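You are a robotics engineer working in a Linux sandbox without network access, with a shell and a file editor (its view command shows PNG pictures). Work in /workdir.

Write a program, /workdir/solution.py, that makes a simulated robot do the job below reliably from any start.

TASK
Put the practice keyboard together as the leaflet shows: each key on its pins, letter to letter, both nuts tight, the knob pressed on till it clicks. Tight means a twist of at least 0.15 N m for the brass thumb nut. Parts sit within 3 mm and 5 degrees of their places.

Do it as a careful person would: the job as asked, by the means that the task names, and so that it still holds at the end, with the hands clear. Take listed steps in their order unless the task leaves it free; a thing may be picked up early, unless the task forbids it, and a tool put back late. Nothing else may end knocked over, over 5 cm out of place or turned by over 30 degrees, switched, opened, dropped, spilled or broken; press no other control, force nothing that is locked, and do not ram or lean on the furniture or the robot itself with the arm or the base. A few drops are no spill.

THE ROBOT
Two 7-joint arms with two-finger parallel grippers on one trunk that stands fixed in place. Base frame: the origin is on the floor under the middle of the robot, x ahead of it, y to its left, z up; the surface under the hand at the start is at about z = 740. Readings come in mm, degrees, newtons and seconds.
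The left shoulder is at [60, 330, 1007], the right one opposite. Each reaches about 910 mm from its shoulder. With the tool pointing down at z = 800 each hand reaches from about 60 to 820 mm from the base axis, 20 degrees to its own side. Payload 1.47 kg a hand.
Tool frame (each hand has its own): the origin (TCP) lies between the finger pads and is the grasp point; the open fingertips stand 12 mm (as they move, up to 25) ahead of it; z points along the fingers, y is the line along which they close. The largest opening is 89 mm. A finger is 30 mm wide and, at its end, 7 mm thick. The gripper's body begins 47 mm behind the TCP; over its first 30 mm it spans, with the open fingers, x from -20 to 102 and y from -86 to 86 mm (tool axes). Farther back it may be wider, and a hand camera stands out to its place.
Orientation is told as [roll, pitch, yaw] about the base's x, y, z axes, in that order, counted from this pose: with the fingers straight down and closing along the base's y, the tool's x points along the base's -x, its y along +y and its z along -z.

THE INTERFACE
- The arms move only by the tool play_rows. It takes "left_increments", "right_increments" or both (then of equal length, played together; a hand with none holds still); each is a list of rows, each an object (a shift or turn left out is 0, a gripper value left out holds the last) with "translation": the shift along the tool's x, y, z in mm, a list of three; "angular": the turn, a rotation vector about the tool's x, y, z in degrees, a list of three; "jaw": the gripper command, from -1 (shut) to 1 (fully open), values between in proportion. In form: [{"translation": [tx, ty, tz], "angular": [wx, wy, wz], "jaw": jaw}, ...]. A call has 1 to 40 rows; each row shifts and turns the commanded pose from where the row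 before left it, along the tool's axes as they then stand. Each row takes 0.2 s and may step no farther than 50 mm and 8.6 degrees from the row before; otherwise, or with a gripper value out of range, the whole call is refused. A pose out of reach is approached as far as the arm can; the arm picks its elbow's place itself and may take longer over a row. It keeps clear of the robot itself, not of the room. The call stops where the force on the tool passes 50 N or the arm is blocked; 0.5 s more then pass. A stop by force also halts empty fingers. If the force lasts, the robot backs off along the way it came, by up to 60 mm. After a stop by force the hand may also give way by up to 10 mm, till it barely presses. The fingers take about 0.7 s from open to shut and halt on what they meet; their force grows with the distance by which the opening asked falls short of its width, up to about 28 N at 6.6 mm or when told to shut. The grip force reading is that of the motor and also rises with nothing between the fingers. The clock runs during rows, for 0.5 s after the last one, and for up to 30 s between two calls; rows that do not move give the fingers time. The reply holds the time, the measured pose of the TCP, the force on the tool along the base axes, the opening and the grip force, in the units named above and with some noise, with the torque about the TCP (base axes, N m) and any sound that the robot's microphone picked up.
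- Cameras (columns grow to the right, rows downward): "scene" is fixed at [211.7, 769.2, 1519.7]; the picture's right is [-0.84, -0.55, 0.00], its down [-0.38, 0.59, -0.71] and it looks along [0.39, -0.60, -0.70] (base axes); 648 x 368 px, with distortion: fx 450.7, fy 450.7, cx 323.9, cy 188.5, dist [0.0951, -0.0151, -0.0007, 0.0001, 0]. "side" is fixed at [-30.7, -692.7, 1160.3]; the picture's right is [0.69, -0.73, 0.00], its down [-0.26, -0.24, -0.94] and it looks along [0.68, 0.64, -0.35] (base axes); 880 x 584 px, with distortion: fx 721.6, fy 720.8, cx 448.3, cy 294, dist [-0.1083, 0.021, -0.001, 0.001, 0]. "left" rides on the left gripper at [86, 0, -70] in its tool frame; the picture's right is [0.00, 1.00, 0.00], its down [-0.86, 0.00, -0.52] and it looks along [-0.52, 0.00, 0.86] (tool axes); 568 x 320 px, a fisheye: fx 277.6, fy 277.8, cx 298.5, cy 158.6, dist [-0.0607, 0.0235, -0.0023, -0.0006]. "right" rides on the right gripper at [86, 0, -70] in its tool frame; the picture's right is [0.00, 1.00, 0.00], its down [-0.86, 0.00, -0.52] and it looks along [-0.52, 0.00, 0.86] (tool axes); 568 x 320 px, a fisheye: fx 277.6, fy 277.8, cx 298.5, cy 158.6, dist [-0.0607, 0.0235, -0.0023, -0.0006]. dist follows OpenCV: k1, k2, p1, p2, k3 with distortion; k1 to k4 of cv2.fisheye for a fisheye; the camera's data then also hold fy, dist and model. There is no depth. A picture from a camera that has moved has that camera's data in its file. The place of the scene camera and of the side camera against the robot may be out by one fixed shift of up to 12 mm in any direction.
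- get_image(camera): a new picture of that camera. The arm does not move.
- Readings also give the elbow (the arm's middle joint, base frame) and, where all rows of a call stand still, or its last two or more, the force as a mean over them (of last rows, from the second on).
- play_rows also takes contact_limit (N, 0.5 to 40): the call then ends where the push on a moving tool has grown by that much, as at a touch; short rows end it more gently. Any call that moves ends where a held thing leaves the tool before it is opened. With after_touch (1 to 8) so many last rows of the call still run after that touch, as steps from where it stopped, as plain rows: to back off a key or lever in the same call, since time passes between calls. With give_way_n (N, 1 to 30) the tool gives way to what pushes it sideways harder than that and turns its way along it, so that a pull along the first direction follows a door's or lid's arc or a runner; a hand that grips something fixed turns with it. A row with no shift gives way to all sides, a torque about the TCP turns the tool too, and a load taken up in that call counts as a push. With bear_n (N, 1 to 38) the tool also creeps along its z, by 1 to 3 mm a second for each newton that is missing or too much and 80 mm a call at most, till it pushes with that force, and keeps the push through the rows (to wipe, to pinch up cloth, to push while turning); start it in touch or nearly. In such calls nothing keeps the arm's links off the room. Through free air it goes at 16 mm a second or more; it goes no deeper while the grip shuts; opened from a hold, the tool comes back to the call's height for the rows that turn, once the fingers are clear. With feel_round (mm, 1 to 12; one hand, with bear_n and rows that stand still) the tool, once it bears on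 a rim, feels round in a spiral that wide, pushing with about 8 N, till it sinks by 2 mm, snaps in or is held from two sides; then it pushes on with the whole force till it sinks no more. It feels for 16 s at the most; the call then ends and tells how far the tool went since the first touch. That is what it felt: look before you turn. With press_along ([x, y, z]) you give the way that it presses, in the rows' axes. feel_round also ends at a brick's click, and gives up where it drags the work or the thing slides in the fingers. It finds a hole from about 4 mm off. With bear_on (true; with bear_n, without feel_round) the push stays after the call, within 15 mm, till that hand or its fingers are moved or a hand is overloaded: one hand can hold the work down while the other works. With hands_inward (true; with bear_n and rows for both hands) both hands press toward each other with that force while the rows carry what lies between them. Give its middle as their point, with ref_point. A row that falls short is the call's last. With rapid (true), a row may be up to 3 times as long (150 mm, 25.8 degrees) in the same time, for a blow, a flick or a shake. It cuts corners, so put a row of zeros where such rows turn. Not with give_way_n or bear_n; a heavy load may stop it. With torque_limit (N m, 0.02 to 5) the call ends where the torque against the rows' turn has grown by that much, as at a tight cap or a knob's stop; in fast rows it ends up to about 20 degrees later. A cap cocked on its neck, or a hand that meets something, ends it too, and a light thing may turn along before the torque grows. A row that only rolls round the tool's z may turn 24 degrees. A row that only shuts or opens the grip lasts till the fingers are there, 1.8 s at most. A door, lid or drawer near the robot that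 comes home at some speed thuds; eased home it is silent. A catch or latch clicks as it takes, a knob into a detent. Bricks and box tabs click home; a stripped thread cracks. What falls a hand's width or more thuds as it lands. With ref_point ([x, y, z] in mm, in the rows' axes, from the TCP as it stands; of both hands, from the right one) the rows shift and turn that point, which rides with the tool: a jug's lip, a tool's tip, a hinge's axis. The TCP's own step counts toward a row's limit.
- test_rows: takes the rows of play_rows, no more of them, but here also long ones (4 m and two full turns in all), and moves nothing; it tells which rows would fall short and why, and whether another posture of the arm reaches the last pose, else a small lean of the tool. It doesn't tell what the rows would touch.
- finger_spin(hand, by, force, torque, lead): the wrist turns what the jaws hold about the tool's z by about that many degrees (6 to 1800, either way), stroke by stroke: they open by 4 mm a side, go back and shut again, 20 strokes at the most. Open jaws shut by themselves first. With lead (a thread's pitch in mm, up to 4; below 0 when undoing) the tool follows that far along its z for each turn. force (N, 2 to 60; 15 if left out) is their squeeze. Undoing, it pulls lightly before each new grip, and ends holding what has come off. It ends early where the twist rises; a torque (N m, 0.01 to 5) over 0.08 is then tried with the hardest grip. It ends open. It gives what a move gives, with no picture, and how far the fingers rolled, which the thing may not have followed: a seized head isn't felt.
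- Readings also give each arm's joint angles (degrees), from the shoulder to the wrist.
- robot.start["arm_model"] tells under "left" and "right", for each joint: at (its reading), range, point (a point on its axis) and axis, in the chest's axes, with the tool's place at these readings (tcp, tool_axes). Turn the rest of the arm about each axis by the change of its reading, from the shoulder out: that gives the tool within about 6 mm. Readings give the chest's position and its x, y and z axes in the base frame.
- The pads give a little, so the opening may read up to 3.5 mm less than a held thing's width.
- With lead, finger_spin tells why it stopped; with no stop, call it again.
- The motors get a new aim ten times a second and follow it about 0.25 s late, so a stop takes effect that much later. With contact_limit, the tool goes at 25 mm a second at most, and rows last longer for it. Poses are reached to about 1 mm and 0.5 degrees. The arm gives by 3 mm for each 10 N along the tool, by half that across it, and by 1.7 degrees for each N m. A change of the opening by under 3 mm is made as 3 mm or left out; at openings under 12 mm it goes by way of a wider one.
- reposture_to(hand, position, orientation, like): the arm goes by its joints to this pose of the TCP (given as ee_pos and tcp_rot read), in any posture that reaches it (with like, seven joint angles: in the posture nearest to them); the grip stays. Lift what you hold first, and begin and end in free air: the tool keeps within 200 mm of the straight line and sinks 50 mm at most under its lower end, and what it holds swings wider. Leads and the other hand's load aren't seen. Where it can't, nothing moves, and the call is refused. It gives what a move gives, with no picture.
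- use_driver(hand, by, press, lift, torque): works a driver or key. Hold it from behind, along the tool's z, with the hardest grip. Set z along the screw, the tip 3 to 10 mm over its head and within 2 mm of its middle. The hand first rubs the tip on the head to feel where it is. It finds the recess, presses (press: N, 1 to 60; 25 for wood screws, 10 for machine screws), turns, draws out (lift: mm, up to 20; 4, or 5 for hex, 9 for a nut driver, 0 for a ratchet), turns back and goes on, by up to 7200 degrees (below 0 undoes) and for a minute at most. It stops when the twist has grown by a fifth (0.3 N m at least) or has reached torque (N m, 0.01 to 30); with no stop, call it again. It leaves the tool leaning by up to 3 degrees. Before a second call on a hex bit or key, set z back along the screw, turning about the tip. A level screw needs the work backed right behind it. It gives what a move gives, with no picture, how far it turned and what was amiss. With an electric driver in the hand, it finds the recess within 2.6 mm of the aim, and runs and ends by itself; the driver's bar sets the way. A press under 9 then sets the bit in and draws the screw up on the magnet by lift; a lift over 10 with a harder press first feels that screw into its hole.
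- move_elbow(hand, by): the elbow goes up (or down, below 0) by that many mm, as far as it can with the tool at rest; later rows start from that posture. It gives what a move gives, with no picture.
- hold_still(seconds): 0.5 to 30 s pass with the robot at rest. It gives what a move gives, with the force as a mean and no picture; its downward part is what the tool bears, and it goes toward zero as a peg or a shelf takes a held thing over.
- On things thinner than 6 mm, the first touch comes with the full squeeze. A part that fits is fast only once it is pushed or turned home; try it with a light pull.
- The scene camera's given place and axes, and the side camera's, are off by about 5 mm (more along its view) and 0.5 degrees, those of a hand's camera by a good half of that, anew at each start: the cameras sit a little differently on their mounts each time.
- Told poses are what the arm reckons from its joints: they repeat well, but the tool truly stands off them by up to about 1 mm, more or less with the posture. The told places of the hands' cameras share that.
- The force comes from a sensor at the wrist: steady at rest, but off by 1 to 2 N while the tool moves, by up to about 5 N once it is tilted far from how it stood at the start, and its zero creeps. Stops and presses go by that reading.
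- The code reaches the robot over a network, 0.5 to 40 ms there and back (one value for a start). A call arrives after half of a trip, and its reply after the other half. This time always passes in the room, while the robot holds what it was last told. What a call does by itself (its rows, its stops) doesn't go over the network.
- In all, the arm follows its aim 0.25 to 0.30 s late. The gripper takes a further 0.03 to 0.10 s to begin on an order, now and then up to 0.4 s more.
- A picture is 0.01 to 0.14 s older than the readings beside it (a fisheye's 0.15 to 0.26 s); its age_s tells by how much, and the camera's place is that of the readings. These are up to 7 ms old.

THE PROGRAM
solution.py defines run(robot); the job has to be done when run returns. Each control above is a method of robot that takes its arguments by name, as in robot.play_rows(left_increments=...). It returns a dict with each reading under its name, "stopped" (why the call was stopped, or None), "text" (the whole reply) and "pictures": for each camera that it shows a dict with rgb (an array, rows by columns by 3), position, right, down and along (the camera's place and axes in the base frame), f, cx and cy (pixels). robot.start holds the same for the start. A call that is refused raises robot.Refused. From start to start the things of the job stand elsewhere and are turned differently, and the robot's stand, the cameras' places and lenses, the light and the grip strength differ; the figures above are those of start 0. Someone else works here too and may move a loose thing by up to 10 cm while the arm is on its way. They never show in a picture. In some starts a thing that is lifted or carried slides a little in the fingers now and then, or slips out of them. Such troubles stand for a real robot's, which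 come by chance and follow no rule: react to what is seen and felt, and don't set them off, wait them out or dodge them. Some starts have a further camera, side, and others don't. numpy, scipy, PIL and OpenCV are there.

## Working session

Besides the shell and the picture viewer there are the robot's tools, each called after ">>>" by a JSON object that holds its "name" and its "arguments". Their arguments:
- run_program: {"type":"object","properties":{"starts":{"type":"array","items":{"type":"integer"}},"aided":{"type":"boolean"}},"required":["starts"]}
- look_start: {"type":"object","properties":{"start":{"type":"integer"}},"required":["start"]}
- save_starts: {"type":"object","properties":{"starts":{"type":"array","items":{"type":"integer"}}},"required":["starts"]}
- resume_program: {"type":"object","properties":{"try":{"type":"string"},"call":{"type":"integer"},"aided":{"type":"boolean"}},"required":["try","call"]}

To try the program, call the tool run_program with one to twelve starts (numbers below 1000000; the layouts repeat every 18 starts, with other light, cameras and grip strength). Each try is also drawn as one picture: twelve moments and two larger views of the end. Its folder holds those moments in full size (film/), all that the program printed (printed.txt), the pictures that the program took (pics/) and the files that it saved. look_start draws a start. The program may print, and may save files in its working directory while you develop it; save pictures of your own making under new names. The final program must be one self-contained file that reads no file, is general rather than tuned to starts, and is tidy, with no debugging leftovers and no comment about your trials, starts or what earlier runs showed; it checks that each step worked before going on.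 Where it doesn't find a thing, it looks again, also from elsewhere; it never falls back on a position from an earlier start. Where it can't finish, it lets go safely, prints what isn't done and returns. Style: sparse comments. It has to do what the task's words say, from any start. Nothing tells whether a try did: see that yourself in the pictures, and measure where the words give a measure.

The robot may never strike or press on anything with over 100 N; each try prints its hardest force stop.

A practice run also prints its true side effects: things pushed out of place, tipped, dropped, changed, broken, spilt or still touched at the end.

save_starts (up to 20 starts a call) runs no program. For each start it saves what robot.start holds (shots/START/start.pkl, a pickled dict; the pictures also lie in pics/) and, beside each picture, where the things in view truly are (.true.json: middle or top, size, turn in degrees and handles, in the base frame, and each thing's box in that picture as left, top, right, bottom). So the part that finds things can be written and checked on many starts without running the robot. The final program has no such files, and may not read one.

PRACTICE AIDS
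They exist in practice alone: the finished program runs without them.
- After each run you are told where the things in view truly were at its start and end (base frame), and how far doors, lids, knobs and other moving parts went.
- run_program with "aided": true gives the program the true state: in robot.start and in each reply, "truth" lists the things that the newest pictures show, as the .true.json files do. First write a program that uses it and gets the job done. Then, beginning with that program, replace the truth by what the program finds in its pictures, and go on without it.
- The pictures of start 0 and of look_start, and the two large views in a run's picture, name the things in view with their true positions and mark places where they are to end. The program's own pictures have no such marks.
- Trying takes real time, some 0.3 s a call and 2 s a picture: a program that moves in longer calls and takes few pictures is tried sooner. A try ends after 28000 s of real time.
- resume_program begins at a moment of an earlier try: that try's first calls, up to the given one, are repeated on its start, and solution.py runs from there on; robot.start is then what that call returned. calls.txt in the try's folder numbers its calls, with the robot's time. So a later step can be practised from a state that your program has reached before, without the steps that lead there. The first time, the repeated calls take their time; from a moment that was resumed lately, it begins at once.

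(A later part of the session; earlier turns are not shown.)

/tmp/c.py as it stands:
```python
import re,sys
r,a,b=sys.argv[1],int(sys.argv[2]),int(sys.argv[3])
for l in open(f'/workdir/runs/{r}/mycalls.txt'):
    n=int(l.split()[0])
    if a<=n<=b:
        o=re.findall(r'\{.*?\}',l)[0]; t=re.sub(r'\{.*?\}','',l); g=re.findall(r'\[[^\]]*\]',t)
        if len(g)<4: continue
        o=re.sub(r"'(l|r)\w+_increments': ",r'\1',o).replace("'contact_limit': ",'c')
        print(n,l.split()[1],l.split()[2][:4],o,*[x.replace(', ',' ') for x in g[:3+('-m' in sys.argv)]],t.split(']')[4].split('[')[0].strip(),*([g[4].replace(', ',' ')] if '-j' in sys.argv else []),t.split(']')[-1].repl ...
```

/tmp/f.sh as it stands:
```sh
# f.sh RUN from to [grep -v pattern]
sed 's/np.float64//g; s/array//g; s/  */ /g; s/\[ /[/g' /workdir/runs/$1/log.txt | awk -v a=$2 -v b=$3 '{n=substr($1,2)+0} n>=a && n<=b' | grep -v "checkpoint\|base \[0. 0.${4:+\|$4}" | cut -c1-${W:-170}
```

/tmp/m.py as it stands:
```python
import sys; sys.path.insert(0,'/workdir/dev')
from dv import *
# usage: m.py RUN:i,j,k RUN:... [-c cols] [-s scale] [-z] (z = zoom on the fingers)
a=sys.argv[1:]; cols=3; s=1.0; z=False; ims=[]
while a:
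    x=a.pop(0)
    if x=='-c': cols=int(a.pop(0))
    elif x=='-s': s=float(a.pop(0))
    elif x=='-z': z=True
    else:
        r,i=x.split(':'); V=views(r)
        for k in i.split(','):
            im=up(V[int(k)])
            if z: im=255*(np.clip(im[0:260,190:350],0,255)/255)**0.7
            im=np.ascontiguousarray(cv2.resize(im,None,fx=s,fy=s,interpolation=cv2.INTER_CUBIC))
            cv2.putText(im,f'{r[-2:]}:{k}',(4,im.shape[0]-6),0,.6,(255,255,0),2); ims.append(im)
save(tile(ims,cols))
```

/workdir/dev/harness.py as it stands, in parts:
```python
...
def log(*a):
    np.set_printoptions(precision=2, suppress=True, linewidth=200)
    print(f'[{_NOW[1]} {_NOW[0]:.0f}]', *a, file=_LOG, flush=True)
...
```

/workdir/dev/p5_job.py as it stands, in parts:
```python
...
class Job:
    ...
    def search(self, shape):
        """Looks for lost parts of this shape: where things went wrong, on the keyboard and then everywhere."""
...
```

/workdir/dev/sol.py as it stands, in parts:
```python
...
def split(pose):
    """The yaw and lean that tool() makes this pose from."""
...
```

>>> {"name": "run_program", "arguments": {"starts": [145,146,124,125,130,131,132,133,134,135]}}

```text
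start 145: the program ran to its end; ended at 1152 s after 586 calls; force stops 0; side effects: none; picture: runs/030_start145/film.png
truly, at the start (base frame, mm): low c piano key middle [752.0, 362.0, 748.0], turned -102.0 degrees; black piano key middle [529.0, 283.0, 753.0], turned -95.0 degrees; note d piano key middle [761.0, -261.0, 748.0], turned 131.0 degrees; black piano key middle [416.0, -296.0, 753.0], turned 134.0 degrees; note e piano key middle [514.0, 538.0, 748.0], turned -90.0 degrees; note f piano key middle [594.0, -246.0, 748.0], turned -70.0 degrees; black piano key middle [646.0, -353.0, 753.0], turned -163.0 degrees; note g piano key middle [466.0, 379.0, 748.0], turned 111.0 degrees; black piano key middle [643.0, 602.0, 753.0], turned 160.0 degrees; note a piano key middle [421.0, -18.0, 748.0], turned -156.0 degrees; black piano key middle [792.0, 14.0, 753.0], turned 179.0 degrees; note b piano key middle [768.0, 446.0, 748.0], turned -113.0 degrees; high c piano key middle [721.0, 305.0, 748.0], turned -87.0 degrees; top panel middle [723.0, 65.0, 746.0], turned -88.0 degrees; brass thumb nut middle [507.0, -125.0, 748.0], turned 42.0 degrees; brass thumb nut middle [423.0, -203.0, 748.0], turned 82.0 degrees
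truly, at the end (base frame, mm): low c piano key middle [574.0, 149.0, 770.0], turned -90.0 degrees; black piano key middle [599.0, 139.0, 775.0], turned -90.0 degrees; note d piano key middle [575.0, 125.0, 770.0], turned -90.0 degrees; black piano key middle [600.0, 43.0, 775.0], turned -89.0 degrees; note e piano key middle [574.0, 102.0, 770.0], turned -90.0 degrees; note f piano key middle [574.0, 78.0, 770.0], turned -90.0 degrees; black piano key middle [599.0, 16.0, 775.0], turned -89.0 degrees; note g piano key middle [574.0, 55.0, 770.0], turned -90.0 degrees; black piano key middle [600.0, 70.0, 775.0], turned -90.0 degrees; note a piano key middle [575.0, 31.0, 770.0], turned -90.0 degrees; black piano key middle [599.0, 111.0, 775.0], turned -89.0 degrees; note b piano key middle [575.0, 8.0, 770.0], turned -90.0 degrees; high c piano key middle [575.0, -16.0, 770.0], turned -89.0 degrees; top panel middle [638.0, 92.0, 785.0], turned -90.0 degrees; brass thumb nut middle [639.0, -45.0, 799.0], turned 148.0 degrees; brass thumb nut middle [638.0, 227.0, 799.0], turned -155.0 degrees
The keyboard is together.

start 146: the program ran to its end; ended at 1237 s after 596 calls; force stops 0; side effects: none; picture: runs/030_start146/film.png
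truly, at the start (base frame, mm): low c piano key middle [855.0, 506.0, 748.0], turned -109.0 degrees; black piano key middle [549.0, 573.0, 753.0], turned -87.0 degrees; note d piano key middle [606.0, -228.0, 748.0], turned 95.0 degrees; black piano key middle [733.0, -268.0, 753.0], turned -37.0 degrees; note e piano key middle [536.0, 494.0, 748.0], turned -76.0 degrees; note f piano key middle [848.0, -180.0, 748.0], turned -103.0 degrees; black piano key middle [431.0, -257.0, 753.0], turned 166.0 degrees; note g piano key middle [400.0, 385.0, 748.0], turned -79.0 degrees; black piano key middle [576.0, 378.0, 753.0], turned -57.0 degrees; note a piano key middle [352.0, 64.0, 748.0], turned 172.0 degrees; black piano key middle [576.0, -103.0, 753.0], turned 87.0 degrees; note b piano key middle [723.0, 415.0, 748.0], turned -93.0 degrees; high c piano key middle [380.0, 227.0, 748.0], turned 32.0 degrees; top panel middle [719.0, 194.0, 746.0], turned -87.0 degrees; brass thumb nut middle [765.0, -120.0, 748.0], turned 81.0 degrees; brass thumb nut middle [665.0, -138.0, 748.0], turned -54.0 degrees
truly, at the end (base frame, mm): low c piano key middle [574.0, 196.0, 770.0], turned -91.0 degrees; black piano key middle [598.0, 117.0, 775.0], turned -91.0 degrees; note d piano key middle [574.0, 173.0, 770.0], turned -91.0 degrees; black piano key middle [599.0, 186.0, 775.0], turned -91.0 degrees; note e piano key middle [574.0, 149.0, 770.0], turned -91.0 degrees; note f piano key middle [573.0, 126.0, 770.0], turned -91.0 degrees; black piano key middle [597.0, 90.0, 775.0], turned -91.0 degrees; note g piano key middle [573.0, 102.0, 770.0], turned -91.0 degrees; black piano key middle [598.0, 159.0, 775.0], turned -91.0 degrees; note a piano key middle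 [572.0, 79.0, 770.0], turned -91.0 degrees; black piano key middle [597.0, 63.0, 775.0], turned -91.0 degrees; note b piano key middle [572.0, 55.0, 770.0], turned -91.0 degrees; high c piano key middle [572.0, 32.0, 770.0], turned -90.0 degrees; top panel middle [637.0, 137.0, 785.0], turned -90.0 degrees; brass thumb nut middle [639.0, 273.0, 799.0], turned -153.0 degrees; brass thumb nut middle [635.0, 1.0, 799.0], turned -77.0 degrees
The keyboard is together.

start 124: the program crashed; ended at 814 s after 552 calls; force stops 0; side effects: none; picture: runs/030_start124/film.png
truly, at the start (base frame, mm): low c piano key middle [702.0, 357.0, 748.0], turned -80.0 degrees; black piano key middle [374.0, 195.0, 753.0], turned -159.0 degrees; note d piano key middle [699.0, -160.0, 748.0], turned 173.0 degrees; black piano key middle [427.0, 53.0, 753.0], turned 0.0 degrees; note e piano key middle [647.0, 478.0, 748.0], turned -6.0 degrees; note f piano key middle [554.0, -361.0, 748.0], turned 109.0 degrees; black piano key middle [701.0, -302.0, 753.0], turned 114.0 degrees; note g piano key middle [467.0, 371.0, 748.0], turned -93.0 degrees; black piano key middle [589.0, 583.0, 753.0], turned 95.0 degrees; note a piano key middle [356.0, 36.0, 748.0], turned -3.0 degrees; black piano key middle [446.0, -163.0, 753.0], turned 118.0 degrees; note b piano key middle [775.0, 511.0, 748.0], turned -163.0 degrees; high c piano key middle [695.0, 284.0, 748.0], turned -85.0 degrees; top panel middle [744.0, 83.0, 746.0], turned -85.0 degrees; brass thumb nut middle [627.0, -182.0, 748.0], turned -155.0 degrees; brass thumb nut middle [418.0, -260.0, 748.0], turned 151.0 degrees
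truly, at the end (base frame, mm): low c piano key middle [583.0, 144.0, 770.0], turned -84.0 degrees; black piano key middle [611.0, 110.0, 775.0], turned -85.0 degrees; note d piano key middle [585.0, 121.0, 770.0], turned -84.0 degrees; black piano key middle [616.0, 68.0, 775.0], turned -85.0 degrees; note e piano key middle [588.0, 98.0, 770.0], turned -84.0 degrees; note f piano key middle [590.0, 74.0, 770.0], turned -84.0 degrees; black piano key middle [618.0, 42.0, 775.0], turned -84.0 degrees; note g piano key middle [592.0, 51.0, 770.0], turned -84.0 degrees; black piano key middle [609.0, 138.0, 775.0], turned -84.0 degrees; note a piano key middle [595.0, 28.0, 770.0], turned -84.0 degrees; black piano key middle [621.0, 15.0, 775.0], turned -84.0 degrees; note b piano key middle [597.0, 4.0, 770.0], turned -84.0 degrees; high c piano key middle [599.0, -19.0, 770.0], turned -84.0 degrees; top panel middle [410.0, 71.0, 746.0], turned 90.0 degrees; brass thumb nut middle [627.0, -182.0, 748.0], turned -155.0 degrees; brass thumb nut middle [418.0, -260.0, 748.0], turned 151.0 degrees
Not fitted: 1 x top panel, 2 x nut, 1 x knob
Traceback (most recent call last):
  File "solution.py", line 2421, in run
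    _run(_Spy(robot))
    ~~~~^^^^^^^^^^^^^
  File "solution.py", line 2349, in run
    job.assemble()
    ~~~~~~~~~~~~^^
  File "solution.py", line 2316, in assemble
    self.fit(shape)
    ~~~~~~~~^^^^^^^
  File "solution.py", line 2081, in fit
    {PANEL: self.fit_panel, NUT: self.fit_nut, KNOB: self.fit_knob}.get(shape, self.fit_key)(local)
    ~~~~~~~~~~~~~~~~~~~~~~~~~~~~~~~~~~~~~~~~~~~~~~~~~~~~~~~~~~~~~~~~~~~~~~~~~~~~~~~~~~~~~~~~^^^^^^^
  File "solution.py", line 2213, in fit_panel
    seat = self.hover(local, (0, -30, 34))
  File "solution.py", line 2123, in hover
    self.find_base()
    ~~~~~~~~~~~~~~^^
  File "solution.py", line 1812, in find_base
    if self.sight_base(view) or (guess := spot_base(view)) is not None and self.sight_base(view, guess):
       ~~~~~~~~~~~~~~~^^^^^^
  File "solution.py", line 1800, in sight_base
    fit = fit_pose([view], marks, guess, (3, 3, lift, 0.01, 0.01, 1), reaches)
  File "solution.py", line 567, in fit_pose
    fit = Fit([(view, outline) for view in views], lambda x: [(view.pose, nudged(pose, x)) for view in views],
  File "solution.py", line 539, in __init__
    edges = [find_edges(view, camera, pose, outline, reach, mask)
             ~~~~~~~~~~^^^^^^^^^^^^^^^^^^^^^^^^^^^^^^^^^^^^^^^^^^
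  File "solution.py", line 509, in find_edges
    colour = sum(view.sample(grid + side * along[:, None], how=cv2.INTER_CUBIC) for side in (-0.7, 0, 0.7)) / 3
             ~~~^^^^^^^^^^^^^^^^^^^^^^^^^^^^^^^^^^^^^^^^^^^^^^^^^^^^^^^^^^^^^^^^^^^^^^^^^^^^^^^^^^^^^^^^^^^
  File "solution.py", line 509, in <genexpr>
    colour = sum(view.sample(grid + side * along[:, None], how=cv2.INTER_CUBIC) for side in (-0.7, 0, 0.7)) / 3
                 ~~~~~~~~~~~^^^^^^^^^^^^^^^^^^^^^^^^^^^^^^^^^^^^^^^^^^^^^^^^^^^
  File "solution.py", line 143, in sample
    found = cv2.remap(self.rgb if image is None else image, rows, None, how)
cv2.error: OpenCV(4.12.0) /io/opencv/modules/imgproc/src/imgwarp.cpp:1703: error: (-215:Assertion failed) !_map1.empty() in function 'remap'

start 125: the program ran to its end; ended at 1137 s after 582 calls; force stops 0; side effects: none; picture: runs/030_start125/film.png
truly, at the start (base frame, mm): low c piano key middle [782.0, 306.0, 748.0], turned 78.0 degrees; black piano key middle [408.0, 25.0, 753.0], turned 26.0 degrees; note d piano key middle [385.0, -305.0, 748.0], turned 109.0 degrees; black piano key middle [608.0, -143.0, 753.0], turned 106.0 degrees; note e piano key middle [605.0, 449.0, 748.0], turned -90.0 degrees; note f piano key middle [815.0, -270.0, 748.0], turned -72.0 degrees; black piano key middle [577.0, -290.0, 753.0], turned -70.0 degrees; note g piano key middle [505.0, 351.0, 748.0], turned 97.0 degrees; black piano key middle [392.0, 192.0, 753.0], turned -12.0 degrees; note a piano key middle [397.0, -129.0, 748.0], turned -51.0 degrees; black piano key middle [733.0, -141.0, 753.0], turned 90.0 degrees; note b piano key middle [753.0, 468.0, 748.0], turned -162.0 degrees; high c piano key middle [616.0,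 284.0, 748.0], turned -85.0 degrees; top panel middle [744.0, 58.0, 746.0], turned -87.0 degrees; brass thumb nut middle [597.0, -196.0, 748.0], turned -30.0 degrees; brass thumb nut middle [613.0, -395.0, 748.0], turned -108.0 degrees
truly, at the end (base frame, mm): low c piano key middle [574.0, 98.0, 770.0], turned -90.0 degrees; black piano key middle [599.0, 19.0, 775.0], turned -90.0 degrees; note d piano key middle [574.0, 75.0, 770.0], turned -90.0 degrees; black piano key middle [599.0, -7.0, 775.0], turned -90.0 degrees; note e piano key middle [574.0, 51.0, 770.0], turned -91.0 degrees; note f piano key middle [574.0, 28.0, 770.0], turned -90.0 degrees; black piano key middle [599.0, -34.0, 775.0], turned -90.0 degrees; note g piano key middle [574.0, 4.0, 770.0], turned -90.0 degrees; black piano key middle [599.0, 89.0, 775.0], turned -90.0 degrees; note a piano key middle [574.0, -19.0, 770.0], turned -90.0 degrees; black piano key middle [599.0, 60.0, 775.0], turned -90.0 degrees; note b piano key middle [574.0, -43.0, 770.0], turned -90.0 degrees; high c piano key middle [574.0, -66.0, 770.0], turned -90.0 degrees; top panel middle [638.0, 40.0, 785.0], turned -90.0 degrees; brass thumb nut middle [638.0, -96.0, 799.0], turned -27.0 degrees; brass thumb nut middle [639.0, 176.0, 799.0], turned 65.0 degrees
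The keyboard is together.

start 130: the program ran to its end; ended at 1065 s after 539 calls; force stops 0; side effects: none; picture: runs/030_start130/film.png
truly, at the start (base frame, mm): low c piano key middle [633.0, 381.0, 748.0], turned 110.0 degrees; black piano key middle [391.0, 141.0, 753.0], turned 103.0 degrees; note d piano key middle [747.0, -303.0, 748.0], turned -18.0 degrees; black piano key middle [382.0, -51.0, 753.0], turned 85.0 degrees; note e piano key middle [573.0, 492.0, 748.0], turned 77.0 degrees; note f piano key middle [585.0, -260.0, 748.0], turned -1.0 degrees; black piano key middle [450.0, -339.0, 753.0], turned -127.0 degrees; note g piano key middle [281.0, 275.0, 748.0], turned 100.0 degrees; black piano key middle [415.0, 426.0, 753.0], turned -5.0 degrees; note a piano key middle [442.0, -172.0, 748.0], turned 79.0 degrees; black piano key middle [637.0, -129.0, 753.0], turned -85.0 degrees; note b piano key middle [849.0, 352.0, 748.0], turned -35.0 degrees; high c piano key middle [642.0, 292.0, 748.0], turned -94.0 degrees; top panel middle [728.0, 87.0, 746.0], turned -83.0 degrees; brass thumb nut middle [613.0, -392.0, 748.0], turned 26.0 degrees; brass thumb nut middle [660.0, -192.0, 748.0], turned 158.0 degrees
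truly, at the end (base frame, mm): low c piano key middle [574.0, 148.0, 770.0], turned -90.0 degrees; black piano key middle [599.0, 110.0, 775.0], turned -90.0 degrees; note d piano key middle [575.0, 125.0, 770.0], turned -90.0 degrees; black piano key middle [599.0, 70.0, 775.0], turned -90.0 degrees; note e piano key middle [574.0, 101.0, 770.0], turned -90.0 degrees; note f piano key middle [574.0, 78.0, 770.0], turned -90.0 degrees; black piano key middle [599.0, 42.0, 775.0], turned -90.0 degrees; note g piano key middle [574.0, 54.0, 770.0], turned -90.0 degrees; black piano key middle [599.0, 139.0, 775.0], turned -90.0 degrees; note a piano key middle [574.0, 31.0, 770.0], turned -90.0 degrees; black piano key middle [599.0, 16.0, 775.0], turned -90.0 degrees; note b piano key middle [574.0, 7.0, 770.0], turned -90.0 degrees; high c piano key middle [574.0, -16.0, 770.0], turned -90.0 degrees; top panel middle [639.0, 90.0, 785.0], turned -90.0 degrees; brass thumb nut middle [638.0, 226.0, 799.0], turned -160.0 degrees; brass thumb nut middle [638.0, -46.0, 799.0], turned 159.0 degrees
The keyboard is together.

start 131: the program ran to its end; ended at 1003 s after 495 calls; force stops 0; side effects: none; picture: runs/030_start131/film.png
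truly, at the start (base frame, mm): low c piano key middle [607.0, 324.0, 748.0], turned 102.0 degrees; black piano key middle [440.0, 127.0, 753.0], turned 5.0 degrees; note d piano key middle [722.0, -278.0, 748.0], turned 171.0 degrees; black piano key middle [359.0, -69.0, 753.0], turned -77.0 degrees; note e piano key middle [716.0, 536.0, 748.0], turned 97.0 degrees; note f piano key middle [704.0, -161.0, 748.0], turned -94.0 degrees; black piano key middle [530.0, -297.0, 753.0], turned 102.0 degrees; note g piano key middle [328.0, 333.0, 748.0], turned -146.0 degrees; black piano key middle [444.0, 532.0, 753.0], turned -126.0 degrees; note a piano key middle [538.0, -217.0, 748.0], turned 59.0 degrees; black piano key middle [412.0, 36.0, 753.0], turned 106.0 degrees; note b piano key middle [540.0, 529.0, 748.0], turned 2.0 degrees; high c piano key middle [724.0, 391.0, 748.0], turned 96.0 degrees; top panel middle [710.0, 86.0, 746.0], turned -90.0 degrees; brass thumb nut middle [376.0, -256.0, 748.0], turned -59.0 degrees; brass thumb nut middle [533.0, -361.0, 748.0], turned -120.0 degrees
truly, at the end (base frame, mm): low c piano key middle [573.0, 149.0, 770.0], turned -90.0 degrees; black piano key middle [598.0, 111.0, 775.0], turned -90.0 degrees; note d piano key middle [573.0, 125.0, 770.0], turned -90.0 degrees; black piano key middle [599.0, 16.0, 775.0], turned -89.0 degrees; note e piano key middle [573.0, 101.0, 770.0], turned -89.0 degrees; note f piano key middle [574.0, 78.0, 770.0], turned -89.0 degrees; black piano key middle [599.0, 43.0, 775.0], turned -89.0 degrees; note g piano key middle [574.0, 55.0, 770.0], turned -90.0 degrees; black piano key middle [598.0, 140.0, 775.0], turned -89.0 degrees; note a piano key middle [574.0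, 31.0, 770.0], turned -90.0 degrees; black piano key middle [598.0, 70.0, 775.0], turned -90.0 degrees; note b piano key middle [574.0, 8.0, 770.0], turned -89.0 degrees; high c piano key middle [575.0, -16.0, 770.0], turned -90.0 degrees; top panel middle [637.0, 91.0, 785.0], turned -89.0 degrees; brass thumb nut middle [639.0, -45.0, 799.0], turned -55.0 degrees; brass thumb nut middle [637.0, 227.0, 799.0], turned -66.0 degrees
The keyboard is together.

start 132: the program ran to its end; ended at 1110 s after 549 calls; force stops 0; side effects: none; picture: runs/030_start132/film.png
truly, at the start (base frame, mm): low c piano key middle [751.0, 290.0, 748.0], turned -75.0 degrees; black piano key middle [634.0, 404.0, 753.0], turned -17.0 degrees; note d piano key middle [653.0, -324.0, 748.0], turned 97.0 degrees; black piano key middle [448.0, -136.0, 753.0], turned 4.0 degrees; note e piano key middle [552.0, 562.0, 748.0], turned 64.0 degrees; note f piano key middle [852.0, -321.0, 748.0], turned -33.0 degrees; black piano key middle [358.0, -139.0, 753.0], turned 52.0 degrees; note g piano key middle [517.0, 341.0, 748.0], turned -81.0 degrees; black piano key middle [760.0, 518.0, 753.0], turned -83.0 degrees; note a piano key middle [394.0, 19.0, 748.0], turned -137.0 degrees; black piano key middle [517.0, -159.0, 753.0], turned 180.0 degrees; note b piano key middle [792.0, 415.0, 748.0], turned -74.0 degrees; high c piano key middle [445.0, 475.0, 748.0], turned 97.0 degrees; top panel middle [770.0, 80.0, 746.0], turned -91.0 degrees; brass thumb nut middle [827.0, 71.0, 748.0], turned -171.0 degrees; brass thumb nut middle [682.0, -181.0, 748.0], turned 148.0 degrees
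truly, at the end (base frame, mm): low c piano key middle [625.0, 149.0, 770.0], turned -90.0 degrees; black piano key middle [650.0, 139.0, 775.0], turned -90.0 degrees; note d piano key middle [625.0, 125.0, 770.0], turned -90.0 degrees; black piano key middle [649.0, 70.0, 775.0], turned -90.0 degrees; note e piano key middle [625.0, 101.0, 770.0], turned -90.0 degrees; note f piano key middle [624.0, 78.0, 770.0], turned -90.0 degrees; black piano key middle [649.0, 43.0, 775.0], turned -90.0 degrees; note g piano key middle [624.0, 55.0, 770.0], turned -90.0 degrees; black piano key middle [650.0, 111.0, 775.0], turned -90.0 degrees; note a piano key middle [625.0, 31.0, 770.0], turned -90.0 degrees; black piano key middle [649.0, 16.0, 775.0], turned -90.0 degrees; note b piano key middle [624.0, 8.0, 770.0], turned -90.0 degrees; high c piano key middle [624.0, -16.0, 770.0], turned -90.0 degrees; top panel middle [689.0, 91.0, 785.0], turned -90.0 degrees; brass thumb nut middle [689.0, 226.0, 799.0], turned -147.0 degrees; brass thumb nut middle [689.0, -46.0, 799.0], turned 154.0 degrees
The keyboard is together.

start 133: the program ran to its end; ended at 1016 s after 523 calls; force stops 0; side effects: none; picture: runs/030_start133/film.png
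truly, at the start (base frame, mm): low c piano key middle [723.0, 284.0, 748.0], turned -89.0 degrees; black piano key middle [501.0, 237.0, 753.0], turned -83.0 degrees; note d piano key middle [770.0, -361.0, 748.0], turned -127.0 degrees; black piano key middle [377.0, 73.0, 753.0], turned -75.0 degrees; note e piano key middle [381.0, 428.0, 748.0], turned -120.0 degrees; note f piano key middle [698.0, -210.0, 748.0], turned -88.0 degrees; black piano key middle [482.0, -376.0, 753.0], turned -59.0 degrees; note g piano key middle [554.0, 358.0, 748.0], turned 122.0 degrees; black piano key middle [704.0, 493.0, 753.0], turned 39.0 degrees; note a piano key middle [576.0, -219.0, 748.0], turned 7.0 degrees; black piano key middle [692.0, -155.0, 753.0], turned -104.0 degrees; note b piano key middle [841.0, 350.0, 748.0], turned 84.0 degrees; high c piano key middle [703.0, 230.0, 748.0], turned -100.0 degrees; top panel middle [735.0, 30.0, 746.0], turned -88.0 degrees; brass thumb nut middle [511.0, -176.0, 748.0], turned 45.0 degrees; brass thumb nut middle [533.0, -440.0, 748.0], turned 3.0 degrees
truly, at the end (base frame, mm): low c piano key middle [574.0, 99.0, 770.0], turned -90.0 degrees; black piano key middle [599.0, 89.0, 775.0], turned -90.0 degrees; note d piano key middle [574.0, 75.0, 770.0], turned -90.0 degrees; black piano key middle [599.0, 61.0, 775.0], turned -90.0 degrees; note e piano key middle [574.0, 52.0, 770.0], turned -90.0 degrees; note f piano key middle [574.0, 28.0, 770.0], turned -90.0 degrees; black piano key middle [598.0, -8.0, 775.0], turned -90.0 degrees; note g piano key middle [574.0, 4.0, 770.0], turned -90.0 degrees; black piano key middle [599.0, 19.0, 775.0], turned -90.0 degrees; note a piano key middle [574.0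, -19.0, 770.0], turned -90.0 degrees; black piano key middle [598.0, -34.0, 775.0], turned -90.0 degrees; note b piano key middle [574.0, -43.0, 770.0], turned -90.0 degrees; high c piano key middle [573.0, -66.0, 770.0], turned -90.0 degrees; top panel middle [638.0, 41.0, 785.0], turned -90.0 degrees; brass thumb nut middle [638.0, -96.0, 799.0], turned 33.0 degrees; brass thumb nut middle [638.0, 176.0, 799.0], turned 173.0 degrees
The keyboard is together.

start 134: the program ran to its end; ended at 1345 s after 714 calls; force stops 0; side effects: none; picture: runs/030_start134/film.png
truly, at the start (base frame, mm): low c piano key middle [700.0, 353.0, 748.0], turned -91.0 degrees; black piano key middle [545.0, 282.0, 753.0], turned -93.0 degrees; note d piano key middle [433.0, -223.0, 748.0], turned -92.0 degrees; black piano key middle [879.0, -256.0, 753.0], turned -114.0 degrees; note e piano key middle [523.0, 422.0, 748.0], turned -67.0 degrees; note f piano key middle [706.0, -193.0, 748.0], turned 74.0 degrees; black piano key middle [459.0, -286.0, 753.0], turned -85.0 degrees; note g piano key middle [486.0, 340.0, 748.0], turned -83.0 degrees; black piano key middle [363.0, 201.0, 753.0], turned 147.0 degrees; note a piano key middle [504.0, -150.0, 748.0], turned -116.0 degrees; black piano key middle [609.0, -273.0, 753.0], turned -77.0 degrees; note b piano key middle [759.0, 409.0, 748.0], turned -85.0 degrees; high c piano key middle [696.0, 305.0, 748.0], turned -88.0 degrees; top panel middle [745.0, 59.0, 746.0], turned -93.0 degrees; brass thumb nut middle [403.0, 64.0, 748.0], turned -145.0 degrees; brass thumb nut middle [663.0, -338.0, 748.0], turned -179.0 degrees
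truly, at the end (base frame, mm): low c piano key middle [573.0, 149.0, 770.0], turned -90.0 degrees; black piano key middle [598.0, 111.0, 775.0], turned -90.0 degrees; note d piano key middle [573.0, 126.0, 770.0], turned -90.0 degrees; black piano key middle [598.0, 69.0, 775.0], turned -90.0 degrees; note e piano key middle [574.0, 102.0, 770.0], turned -90.0 degrees; note f piano key middle [573.0, 78.0, 770.0], turned -90.0 degrees; black piano key middle [598.0, 43.0, 775.0], turned -90.0 degrees; note g piano key middle [574.0, 55.0, 770.0], turned -90.0 degrees; black piano key middle [599.0, 139.0, 775.0], turned -90.0 degrees; note a piano key middle [573.0, 31.0, 770.0], turned -90.0 degrees; black piano key middle [598.0, 15.0, 775.0], turned -90.0 degrees; note b piano key middle [573.0, 7.0, 770.0], turned -90.0 degrees; high c piano key middle [573.0, -16.0, 770.0], turned -90.0 degrees; top panel middle [637.0, 91.0, 785.0], turned -90.0 degrees; brass thumb nut middle [638.0, -46.0, 799.0], turned -35.0 degrees; brass thumb nut middle [638.0, 226.0, 799.0], turned -7.0 degrees
The keyboard is together.

start 135: the program ran to its end; ended at 1009 s after 521 calls; force stops 0; side effects: none; picture: runs/030_start135/film.png
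truly, at the start (base frame, mm): low c piano key middle [592.0, 419.0, 748.0], turned -22.0 degrees; black piano key middle [432.0, 106.0, 753.0], turned -163.0 degrees; note d piano key middle [518.0, -222.0, 748.0], turned -85.0 degrees; black piano key middle [579.0, -153.0, 753.0], turned -109.0 degrees; note e piano key middle [493.0, 489.0, 748.0], turned -176.0 degrees; note f piano key middle [771.0, -228.0, 748.0], turned 89.0 degrees; black piano key middle [719.0, -359.0, 753.0], turned 61.0 degrees; note g piano key middle [367.0, 208.0, 748.0], turned -99.0 degrees; black piano key middle [684.0, 598.0, 753.0], turned -62.0 degrees; note a piano key middle [426.0, -158.0, 748.0], turned -77.0 degrees; black piano key middle [661.0, -254.0, 753.0], turned 2.0 degrees; note b piano key middle [749.0, 451.0, 748.0], turned -172.0 degrees; high c piano key middle [639.0, 308.0, 748.0], turned -97.0 degrees; top panel middle [715.0, 119.0, 746.0], turned -92.0 degrees; brass thumb nut middle [796.0, -297.0, 748.0], turned 98.0 degrees; brass thumb nut middle [735.0, -283.0, 748.0], turned 12.0 degrees
truly, at the end (base frame, mm): low c piano key middle [575.0, 148.0, 770.0], turned -90.0 degrees; black piano key middle [599.0, 111.0, 775.0], turned -91.0 degrees; note d piano key middle [575.0, 125.0, 770.0], turned -90.0 degrees; black piano key middle [599.0, 16.0, 775.0], turned -90.0 degrees; note e piano key middle [575.0, 101.0, 770.0], turned -90.0 degrees; note f piano key middle [575.0, 78.0, 770.0], turned -90.0 degrees; black piano key middle [600.0, 69.0, 775.0], turned -91.0 degrees; note g piano key middle [575.0, 54.0, 770.0], turned -90.0 degrees; black piano key middle [599.0, 139.0, 775.0], turned -90.0 degrees; note a piano key middle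 [575.0, 31.0, 770.0], turned -90.0 degrees; black piano key middle [600.0, 42.0, 775.0], turned -90.0 degrees; note b piano key middle [575.0, 7.0, 770.0], turned -90.0 degrees; high c piano key middle [574.0, -17.0, 770.0], turned -90.0 degrees; top panel middle [639.0, 90.0, 785.0], turned -90.0 degrees; brass thumb nut middle [638.0, 226.0, 799.0], turned 126.0 degrees; brass thumb nut middle [639.0, -46.0, 799.0], turned 30.0 degrees
The keyboard is together.
```

```bash
cd /workdir/runs; grep -n "top panel" 030_start124/log.txt | head -3 | cut -c1-60; W=150 sh /tmp/f.sh 030_start124 385 560 "view|checkpoint"
```

```text
19:[50 62] parts 12 black key[ 700. -303.]1.07 black key[428
82:[175 255] parts 3 A[355.  37.]0.98 D[ 699. -161.]0.96 nut
124:[268 411] parts 3 A[356.  37.]0.98 D[ 699. -161.]0.96 nu
[385 585] gripped 0.0 22.7 [0.46 -0.5 2.43 0.2 -0.2 0.25]
[389 600] elbow 30 [261.9 343. 1226.1] [228.2 287.9 1249. ] -126.3 -139.1 [-0.2 -0.3 -0.1 0. 0.1 -0. ] None
[391 601] view 60 left
[391 601] held [-1.13 -0.11 1.2 -0. 1.24 0.15] 87 0.97 dot 23 22.3
[391 601] base [-0.89 0.33 0.1 -0. -0. 0.24] 203 66 0 0.89 [0.04 0.05 0.02]
[396 607] down 1.1 [-0.09 -0.06 -1.09 -0.2 -0.1 0.12] [0.6 -0.5 0.3 0.04 0.06 -0.01]
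[401 611] view 61 left
[401 611] base [-0.05 -0.09 0.21 -0. 0. 0. ] 195 70 0 0.86 [0.05 0.05 0.02]
[401 611] seated G [0.62 -0.53 0.43 -0.3 0.04 -0.06] 1.1 99 0.67 dot 24
[401 611] plan A 0 [355.86 37.38 748.48] left 11 38.5
[404 616] view 62 left
[404 616] take A 0 0.96 0 [-0.15 -1.04 0.09 -0. -0. -0.02]
[409 621] gripped 0.0 22.3 [0.2 -0.24 -0.2 0.1 0.1 0.17]
[413 628] view 63 left
[413 628] held [-1.01 -0.21 1.41 -0.06 1.16 0.18] 82 0.96 dot 24 22.3
[413 628] base [0.15 0.08 0.13 -0. -0. 0.01] 218 70 0 0.91 [0.05 0.05 0.02]
[415 632] down -0.0 [-0.22 -0.69 0.03 0.2 0. 0.01] [0.5 -0.3 -0.4 0.05 0.06 0.01]
[420 636] view 64 left
[420 636] base [0.05 0.14 0.15 0. 0. 0.04] 225 70 0 0.89 [0.05 0.05 0.02]
[420 636] seated A [0.13 0.12 -0.48 -0.15 -0.02 -0.19] 0.8 116 0.79 dot 24
[420 636] plan B 0 [775.12 511.03 748.35] left 1032 38.5
[420 636] fetch B left 73 [6.62 -4. 29.23] (89.99999999999999, ([0., 5.])) [698. 408. 740.] 180
[424 647] view 65 left
[424 647] take B 0 0.78 0 [0.3 0.12 0.33 -0. 0. 0.05]
[429 652] gripped 0.0 13.0 [-0.93 0.52 -0.35 -0.1 0.19 0.09]
[432 658] laid 0.919506886774343 13.0
[434 660] plan B 0 [698. 407. 748.] left 27 38.5
[437 663] view 66 left
[437 663] take B 0 0.91 0 [0.07 0.86 0.19 -0. -0. -0.12]
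[442 668] gripped 0.0 22.3 [-0.34 0.18 0.73 0. 0.1 -0.12]
[447 680] view 67 left
[447 680] held [-1.41 -0.21 1.17 -0.02 1.05 0.02] 64 0.91 dot 24 22.3
[447 680] base [-0.01 -0.25 0.23 0. -0. -0.06] 254 70 0 0.95 [0.05 0.05 0.02]
[452 686] down -0.7 [-0.5 -0.06 0.7 -0.1 0. -0.1 ] [1. -0.1 -0.5 0.03 -0.01 0. ]
[457 690] view 68 left
[457 690] base [-0.03 -0.03 0.29 -0. 0. 0.02] 255 70 0 0.92 [0.05 0.05 0.02]
[457 690] seated B [0.65 -0.84 1.02 -0.59 0.04 -0.02] 2.1 136 0.93 dot 24
[457 690] plan high C 0 [695.89 284.19 747.94] left 43 38.5
[460 694] view 69 left
[460 694] take high C 0 0.95 0 [-0.23 -0.93 0.33 -0. 0. 0.03]
[465 698] gripped 0.0 22.3 [-0.39 -0.02 0. -0. -0. -0.18]
[469 704] view 70 left
[469 704] held [0.13 -0.2 0.53 -0. -0.43 -0.01] 39 0.72 dot 24 22.3
[469 704] base [0.02 0.23 0.41 0. 0. -0.01] 280 63 0 0.96 [0.06 0.05 0.02]
[471 708] down 0.8 [-0.33 0.33 -0.77 -0.1 0. 0.04] [0.2 -0.4 -0.6 0.04 0.03 -0.02]
[476 712] view 71 left
[476 712] base [0.1 -0.08 0.3 0. 0. -0.02] 283 70 0 0.95 [0.06 0.05 0.02]
[476 712] seated high C [-0.18 0.56 -1.03 0.06 -0.02 -0.08] 1.3 120 0.81 dot 24
[476 712] plan top panel 0 [743.87 82.53 745.03] left 35 66
[479 717] view 72 left
[479 717] take top panel 0 0.96 0 [0.75 0.65 0.05 0. 0. 0.08]
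[484 722] gripped 0.0 50.0 [0.28 -0.14 0.14 -0.1 0. -0.15]
[488 727] view 73 left
[488 727] held [-1.35 0.45 -2.78 0.1 3.38 -0.15] 136 0.8 dot 0 50.0
[488 727] base [-0.79 0.01 0.13 0. -0. 0.21] 150 27 0 0.93 [0.08 0.11 0.04]
[493 731] down 14.2 [-0.19 -0.12 -14.18 0. -0. -0.08] [-1.4 -0.4 -2. 0.17 0.12 -0.33]
[499 737] down 11.2 [0.9 0.37 -11.18 0.2 0.1 0.32] [-1.4 -0.7 -1.2 0.06 0.14 -0.35]
[505 742] down 11.7 [0.15 -0.39 -11.68 0.1 0.4 0.42] [0.2 -0.1 -1.2 0.06 0.06 -0.08]
[507 744] TROUBLE the left arm fell short [639.3 130. 827. ]
[511 752] laid 12.077431015825482 50.4
[516 759] view 74 left
[519 762] view 75 left
[522 766] view 76 left
[522 766] guesses
[522 766] parts 3 nut[418. -261.]0.96 knob[524. 500.]0.95 nut[627. -183.]0.91 top panel[410. 143.]0.79 
[522 766] plan top panel 0 [409.77 143.16 745.3 ] left 8 66
[525 774] view 77 left
[525 774] take top panel 0 0.96 0 [1.24 -0.05 0.2 -0. 0. 0.02]
[530 779] gripped 0.0 50.0 [-0.44 -0.93 0.16 -0. -0. 0.1 ]
[534 784] view 78 left
[534 784] held [-0.51 0.04 -0.95 -0.02 1.5 -0.17] 138 0.81 dot 0 50.0
[534 784] base [1.83 0.33 -0.07 0. -0. -1.01] 14 0 0 0.06 [0.29 0.33 0.14]
[534 784] base [6.25 -1.04 0.33 -0. -0. 0.08] 23 0 0 0.1 [0.18 0.23 0.12]
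[537 795] elbow 114 [280.9 445. 1169.1] [181. 321. 1278.9] -114.9 -144.3 [-0.25 0.2 -0.53 0.11 -0.1 -0.1 ] None
[539 796] view 79 left
[539 796] base [1.15 0.89 -0.02 0. 0. -0.73] 18 20 0 0.2 [0.27 0.23 0.07]
[539 796] base [6.18 1.6 0.04 0. 0. -0.61] 21 20 0 0.21 [0.17 0.19 0.06]
[542 800] view 80 left
[542 800] base [-0.45 -0.28 -0.02 0. 0. -0.69] 10 2 0 0.19 [0.29 0.22 0.09]
[542 800] base [-0.97 -5.13 -0.02 0. -0. 1.75] 10 4 0 0.18 [0.22 0.25 0.11]
[545 804] view 81 left
[549 809] laid 14.897613674242393 50.0
[552 814] real 803.9032735824585 cpu 39.201843199
```

```bash
cd /workdir/runs; for r in 030_*; do echo "== $r"; grep -E "TROUBLE|NOT SEATED|drag|cut short|in vain" $r/log.txt | sed 's/; the commanded.*one//' | cut -c1-150 | head -8; done
```

```text
== 030_start124
[161 233] TROUBLE the left arm was stopped: stopped in row 5 (left hand): the held thing left the tool [369.5 204.6 852.7]
[255 395] TROUBLE the low C slipped [396.2 240.6 785.8]
[507 744] TROUBLE the left arm fell short [639.3 130.  827. ]
== 030_start125
[305 481] TROUBLE the fingers missed the G [549.8 356.8 786.3]
== 030_start130
[172 234] TROUBLE the fingers missed the low C [675.4 396.6 786.1]
== 030_start131
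== 030_start132
[296 454] TROUBLE the G is not where it was [411.9 111.3 832.7]
== 030_start133
== 030_start134
[168 244] TROUBLE the right arm was stopped: stopped in row 6 (right hand): the held thing left the tool [ 697.2 -253.4  874.2]
[546 799] TROUBLE the fingers missed the top panel [743.7  68.1 779.8]
== 030_start135
== 030_start145
[369 560] TROUBLE the fingers missed the B [726.1 464.1 792.8]
== 030_start146
[508 1083] TROUBLE the nut did not come tight [626.  269.7 884. ]
```

```bash
cd /workdir/runs; python3 /tmp/c.py 030_start124 482 514 40 -m | sed 's/stopped in row/st/' | cut -c1-150; python3 /tmp/m.py -c 2 030_start124:73,78,79,80
```

```text
482 719.3 play {l1} [739.8 123.7 776.1] [0.1 0.0 94.8] [0.5 0.1 -0.5] [-0.01 0.06 -0.01] 65.5 0.1 
483 720.7 play {l4, c4} [739.8 122.8 763.9] [0.1 0.0 94.8] [0.6 0.0 -0.2] [-0.01 0.06 -0.01] 65.5 0.2 
484 722.1 play {l1} [739.8 122.8 764.1] [0.1 0.0 95.2] [0.4 -0.4 0.1] [0.21 0.07 0.02] 50.0 27.7 
485 723.0 play {l2} [740.0 122.9 775.9] [0.1 -0.1 95.2] [0.5 0.0 -1.5] [0.03 0.07 -0.01] 50.0 27.3 
486 725.6 play {l10} [607.8 129.5 838.2] [-0.1 -0.2 90.1] [0.7 -0.4 -1.4] [0.09 0.09 -0.01] 50.0 28.1 
489 727.4 play {l1} [635.3 129.7 837.4] [0.4 -0.3 88.6] [-4.4 0.5 -0.8] [0.0 0.19 -0.82] 50.0 27.7 
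490 728.2 play {l1} [635.5 129.3 832.9] [0.3 0.1 88.6] [-4.1 0.4 -0.2] [-0.14 0.21 -0.81] 50.0 27.5 
491 728.9 play {l1} [637.8 130.7 832.9] [0.0 0.0 90.4] [-3.0 0.0 -1.1] [-0.01 0.21 -0.65] 50.0 28.0 
492 729.6 play {l1} [637.8 130.6 833.4] [0.0 -0.2 90.4] [-3.1 0.0 -1.7] [0.08 0.22 -0.65] 50.0 28.1 
493 731.4 play {l11, c3} [637.6 130.8 826.7] [0.0 0.0 90.4] [-1.4 -0.4 -2.0] [0.17 0.12 -0.33] 50.4 28.3 st 6 (left hand): TOUCH; CP
494 732.1 play {l1} [637.5 130.7 827.8] [0.0 -0.3 90.5] [-2.7 -1.1 -2.2] [0.25 0.33 -0.69] 50.4 28.0 
495 732.8 play {l1} [638.3 130.1 830.2] [-0.3 0.0 90.1] [-0.7 0.3 -1.6] [0.0 0.17 -0.27] 50.4 28.0 
496 733.6 play {l1} [637.8 129.9 829.3] [0.6 0.1 90.5] [-1.3 -1.0 -1.0] [0.02 0.13 -0.38] 50.4 27.7 
497 734.3 play {l1} [637.9 131.2 829.7] [0.1 0.0 90.3] [-1.6 0.0 -1.6] [0.06 0.14 -0.4] 50.4 27.6 
498 735.0 play {l1} [637.4 130.1 829.4] [-0.2 -0.1 90.4] [-3.1 0.8 -1.5] [0.05 0.21 -0.64] 50.4 28.0 
499 736.6 play {l9, c3} [637.8 129.5 823.7] [-0.2 0.1 90.3] [-1.4 -0.7 -1.2] [0.06 0.14 -0.35] 50.4 28.3 st 5 (left hand): TOUCH; CP
500 737.4 play {l1} [637.7 129.9 826.0] [0.1 -0.1 90.4] [-2.3 -0.6 -2.2] [0.2 0.13 -0.47] 50.4 28.1 
501 738.1 play {l1} [638.7 130.1 825.9] [0.0 -0.1 90.0] [-2.2 0.1 -2.0] [0.17 0.16 -0.47] 50.4 28.0 
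502 738.8 play {l1} [637.9 129.8 826.6] [0.3 -0.2 90.4] [-3.2 0.0 -1.6] [0.13 0.17 -0.65] 50.4 27.6 
503 739.6 play {l1} [637.4 129.9 825.6] [0.1 0.2 90.5] [-3.9 -0.7 -2.7] [0.29 0.25 -0.79] 50.4 28.1 
504 740.3 play {l1} [638.5 130.1 827.1] [0.1 -0.1 90.7] [-4.9 0.0 -1.7] [0.1 0.3 -0.97] 50.4 27.6 
505 741.7 play {l8, c3} [639.2 130.0 824.2] [-0.1 0.4 90.5] [0.2 -0.1 -1.2] [0.06 0.06 -0.08] 50.4 28.0 st 4 (left hand): TOUCH; CP
506 742.4 play {l1} [639.5 130.0 827.3] [-0.1 0.4 90.5] [0.3 -0.1 -1.5] [0.06 0.06 -0.04] 50.4 28.2 
509 747.2 play {l11, c6} [639.3 130.2 848.0] [-0.1 0.4 90.6] [0.8 -0.2 -1.7] [0.06 0.11 -0.03] 50.4 27.4 
510 750.7 play {l12} [409.0 183.3 781.5] [0.2 0.0 90.0] [0.5 -0.4 -1.4] [0.09 0.06 -0.01] 50.4 27.8 
511 752.1 play {l10, c2} [409.2 183.1 777.1] [0.0 0.4 89.9] [0.4 -0.4 -1.4] [0.09 0.05 -0.02] 50.4 27.6 st 5 (left hand): TOUCH; CP
512 753.1 play {l1} [409.3 183.1 777.2] [0.0 0.4 89.9] [0.3 -0.6 -0.7] [0.07 0.02 -0.01] 64.4 0.0 
513 753.8 play {l1} [409.0 183.5 816.9] [-0.1 0.0 89.9] [0.4 -0.2 -0.3] [0.02 0.05 -0.02] 64.4 0.1 
514 757.6 play {l16} [428.3 143.8 937.8] [-0.1 5.9 -0.1] [0.6 -0.3 -0.5] [0.03 0.09 -0.03] 88.9 0.0 
```

View /tmp/a.png

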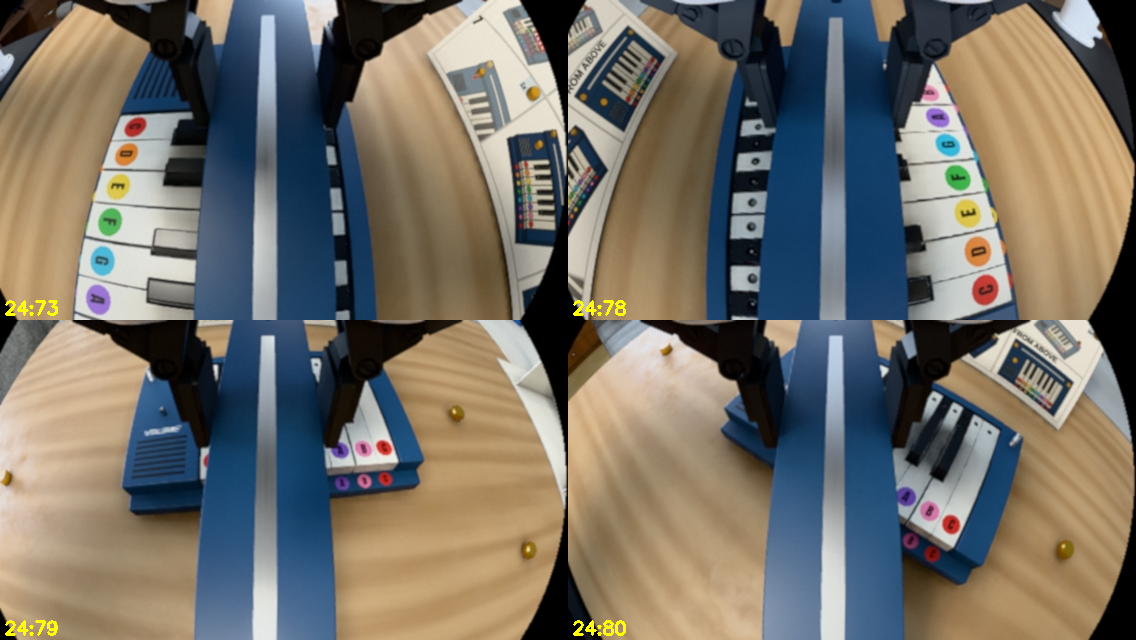

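```bash
cd /workdir/runs; python3 - <<'EOF'
import glob,re,numpy as np
np.set_printoptions(precision=1,suppress=True,linewidth=170)
R={}
for f in glob.glob('02[1-8]_*/log.txt')+glob.glob('030_*/log.txt'):
    for l in open(f):
        m=re.search(r'\] held \[(.*?)\] (\d+) ([\d.]+) dot (\d+) ([\d.]+)',l)
        if m:
            k='panel' if float(m[5])>40 else 'white' if int(m[4])>0 else 'round'
            R.setdefault(k,[]).append([float(x) for x in m[1].split()])
for k,v in R.items():
    v=np.array(v); print(k,len(v)); 
    for i in (0,2,4): print(' ',i,np.percentile(v[:,i],(0,2,10,50,90,98,100)))
v=np.array(R['panel']); print(v[np.argsort(v[:,4])][-8:][:,[0,2,4]].tolist())
EOF
W=130 sh /tmp/f.sh 030_start146 478 535 "view|checkpoint"
```

```text
white 486
  0 [-1.8 -1.4 -1.1 -0.7 -0.2  0.6  1.2]
  2 [-1.2 -0.3  0.1  1.1  1.8  2.2  2.6]
  4 [-1.5 -0.7  0.   0.6  1.   1.3  1.8]
panel 56
  0 [-1.4 -1.3 -0.   0.1  0.2  0.4  0.5]
  2 [-3.1 -2.6 -0.6 -0.1  0.3  0.4  1. ]
  4 [-0.7 -0.5 -0.4 -0.1  0.2  3.2  3.7]
round 156
  0 [-0.5 -0.5 -0.3  0.2  0.5  0.6  0.8]
  2 [-4.6 -1.  -0.7 -0.1  0.3  0.6  2.2]
  4 [-0. -0. -0. -0. -0.  0.  0.]
[[-0.02, -0.16, 0.11], [-0.04, -0.23, 0.12], [0.15, -0.23, 0.21], [0.03, 0.45, 0.28], [-0.1, 0.31, 0.33], [-0.51, -0.95, 1.5], [-1.35, -2.78, 3.38], [-1.36, -3.14, 3.66]]
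[478 892] laid -0.44272209696885056 24.0
[480 894] plan nut 0 [602. -96. 749.2] left 32 39.7
[484 903] view 67 left
[484 903] take nut 0 0.89 0.56 [-1.84 0.66 -0.23 0. 0. -0.04]
[489 909] gripped 0.0 23.5 [0.66 -0.66 0.76 0.2 0.1 0.06]
[493 915] view 68 left
[493 915] held [0.37 -0.42 -0.59 -0.01 -0.02 -0. ] 18 0.5 dot 0 23.5
[493 915] base [-0.02 -1.08 0.01 0. 0. -0.13] 0 8 0 0.89 [3. 1.43 0.64]
[493 915] base [-0.02 -1.1 0.01 0. 0. -0.14] 0 8 0 0.89 [3. 1.42 0.64]
[493 915] base [-0.59 -1.24 0. 0. 0. -0.23] 0 9 77 0.99 [0.14 0.05 0.04]
[498 924] down 6.1 [-0.28 -0.27 -6.07 0.1 -0. -0.1 ] [0. 0. 0.8 0. -0.08 -0.01]
[499 926] borne 5.966946010615061 [-2.2 0.7 4.9 0.03 0. 0.01]
[501 928] caught 5.966946010615061 [-0.4 0.4 -0.2 -0.05 -0.05 -0.02]
[502 995] spun [-1.16 -0.19 -4.5 1.16 0.16 45.74] 35.6 None [':', '1120.0', 'strokes:', '7']
[503 1074] spun [-3.8 0.62 -12.3 -0.96 1.61 -142.45] 35.9 it turns too hard, or the strokes slip, at about 0.18 N m [':', '927.0',
[508 1083] view 69 left
[508 1083] base [-0.01 -1.07 0. 0. 0. -0.17] 0 14 0 1.0 [3. 0.58 0.29]
[508 1083] base [-0.01 -1.09 0. 0. 0. -0.18] 0 14 0 1.0 [3. 0.58 0.29]
[508 1083] base [0.2 -0.1 0. 0. 0. 0.22] 0 14 111 0.98 [0.17 0.05 0.03]
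[508 1083] seated nut [0.23 -0.25 0.29 0. 0. 0. ] 0.4 50 0.78 dot 0
[508 1083] TROUBLE the nut did not come tight [626. 269.7 884. ]
[514 1088] view 70 left
[517 1091] view 71 left
[520 1095] view 72 left
[520 1095] ways nu0:0.24 nu90:0.33 nu180:-0.18
[520 1095] ways nu0:0.33 nu90:0.92 nu180:0.24
[520 1095] ways nu0:0.26 nu90:0.35 nu180:-0.18
[520 1095] ways nu0:0.21 nu90:0.27 nu180:-0.24
[520 1095] guesses knob/0[661. 513.]0.40 nut/90[664. 523.]0.92
[520 1095] parts 3 knob[664. 529.]0.98 MISSING nut
[523 1101] view 73 left
[526 1103] view 74 left
[529 1108] view 75 left
[532 1112] view 76 left
[532 1112] base [0.26 -0.7 0.22 -0. -0. -0.32] 313 70 0 0.98 [0.05 0.07 0.03]
[532 1112] strays 0:0.98 90:0.91 180:0.99 [-138.65 65.63 58.06]
[535 1122] view 77 left
```

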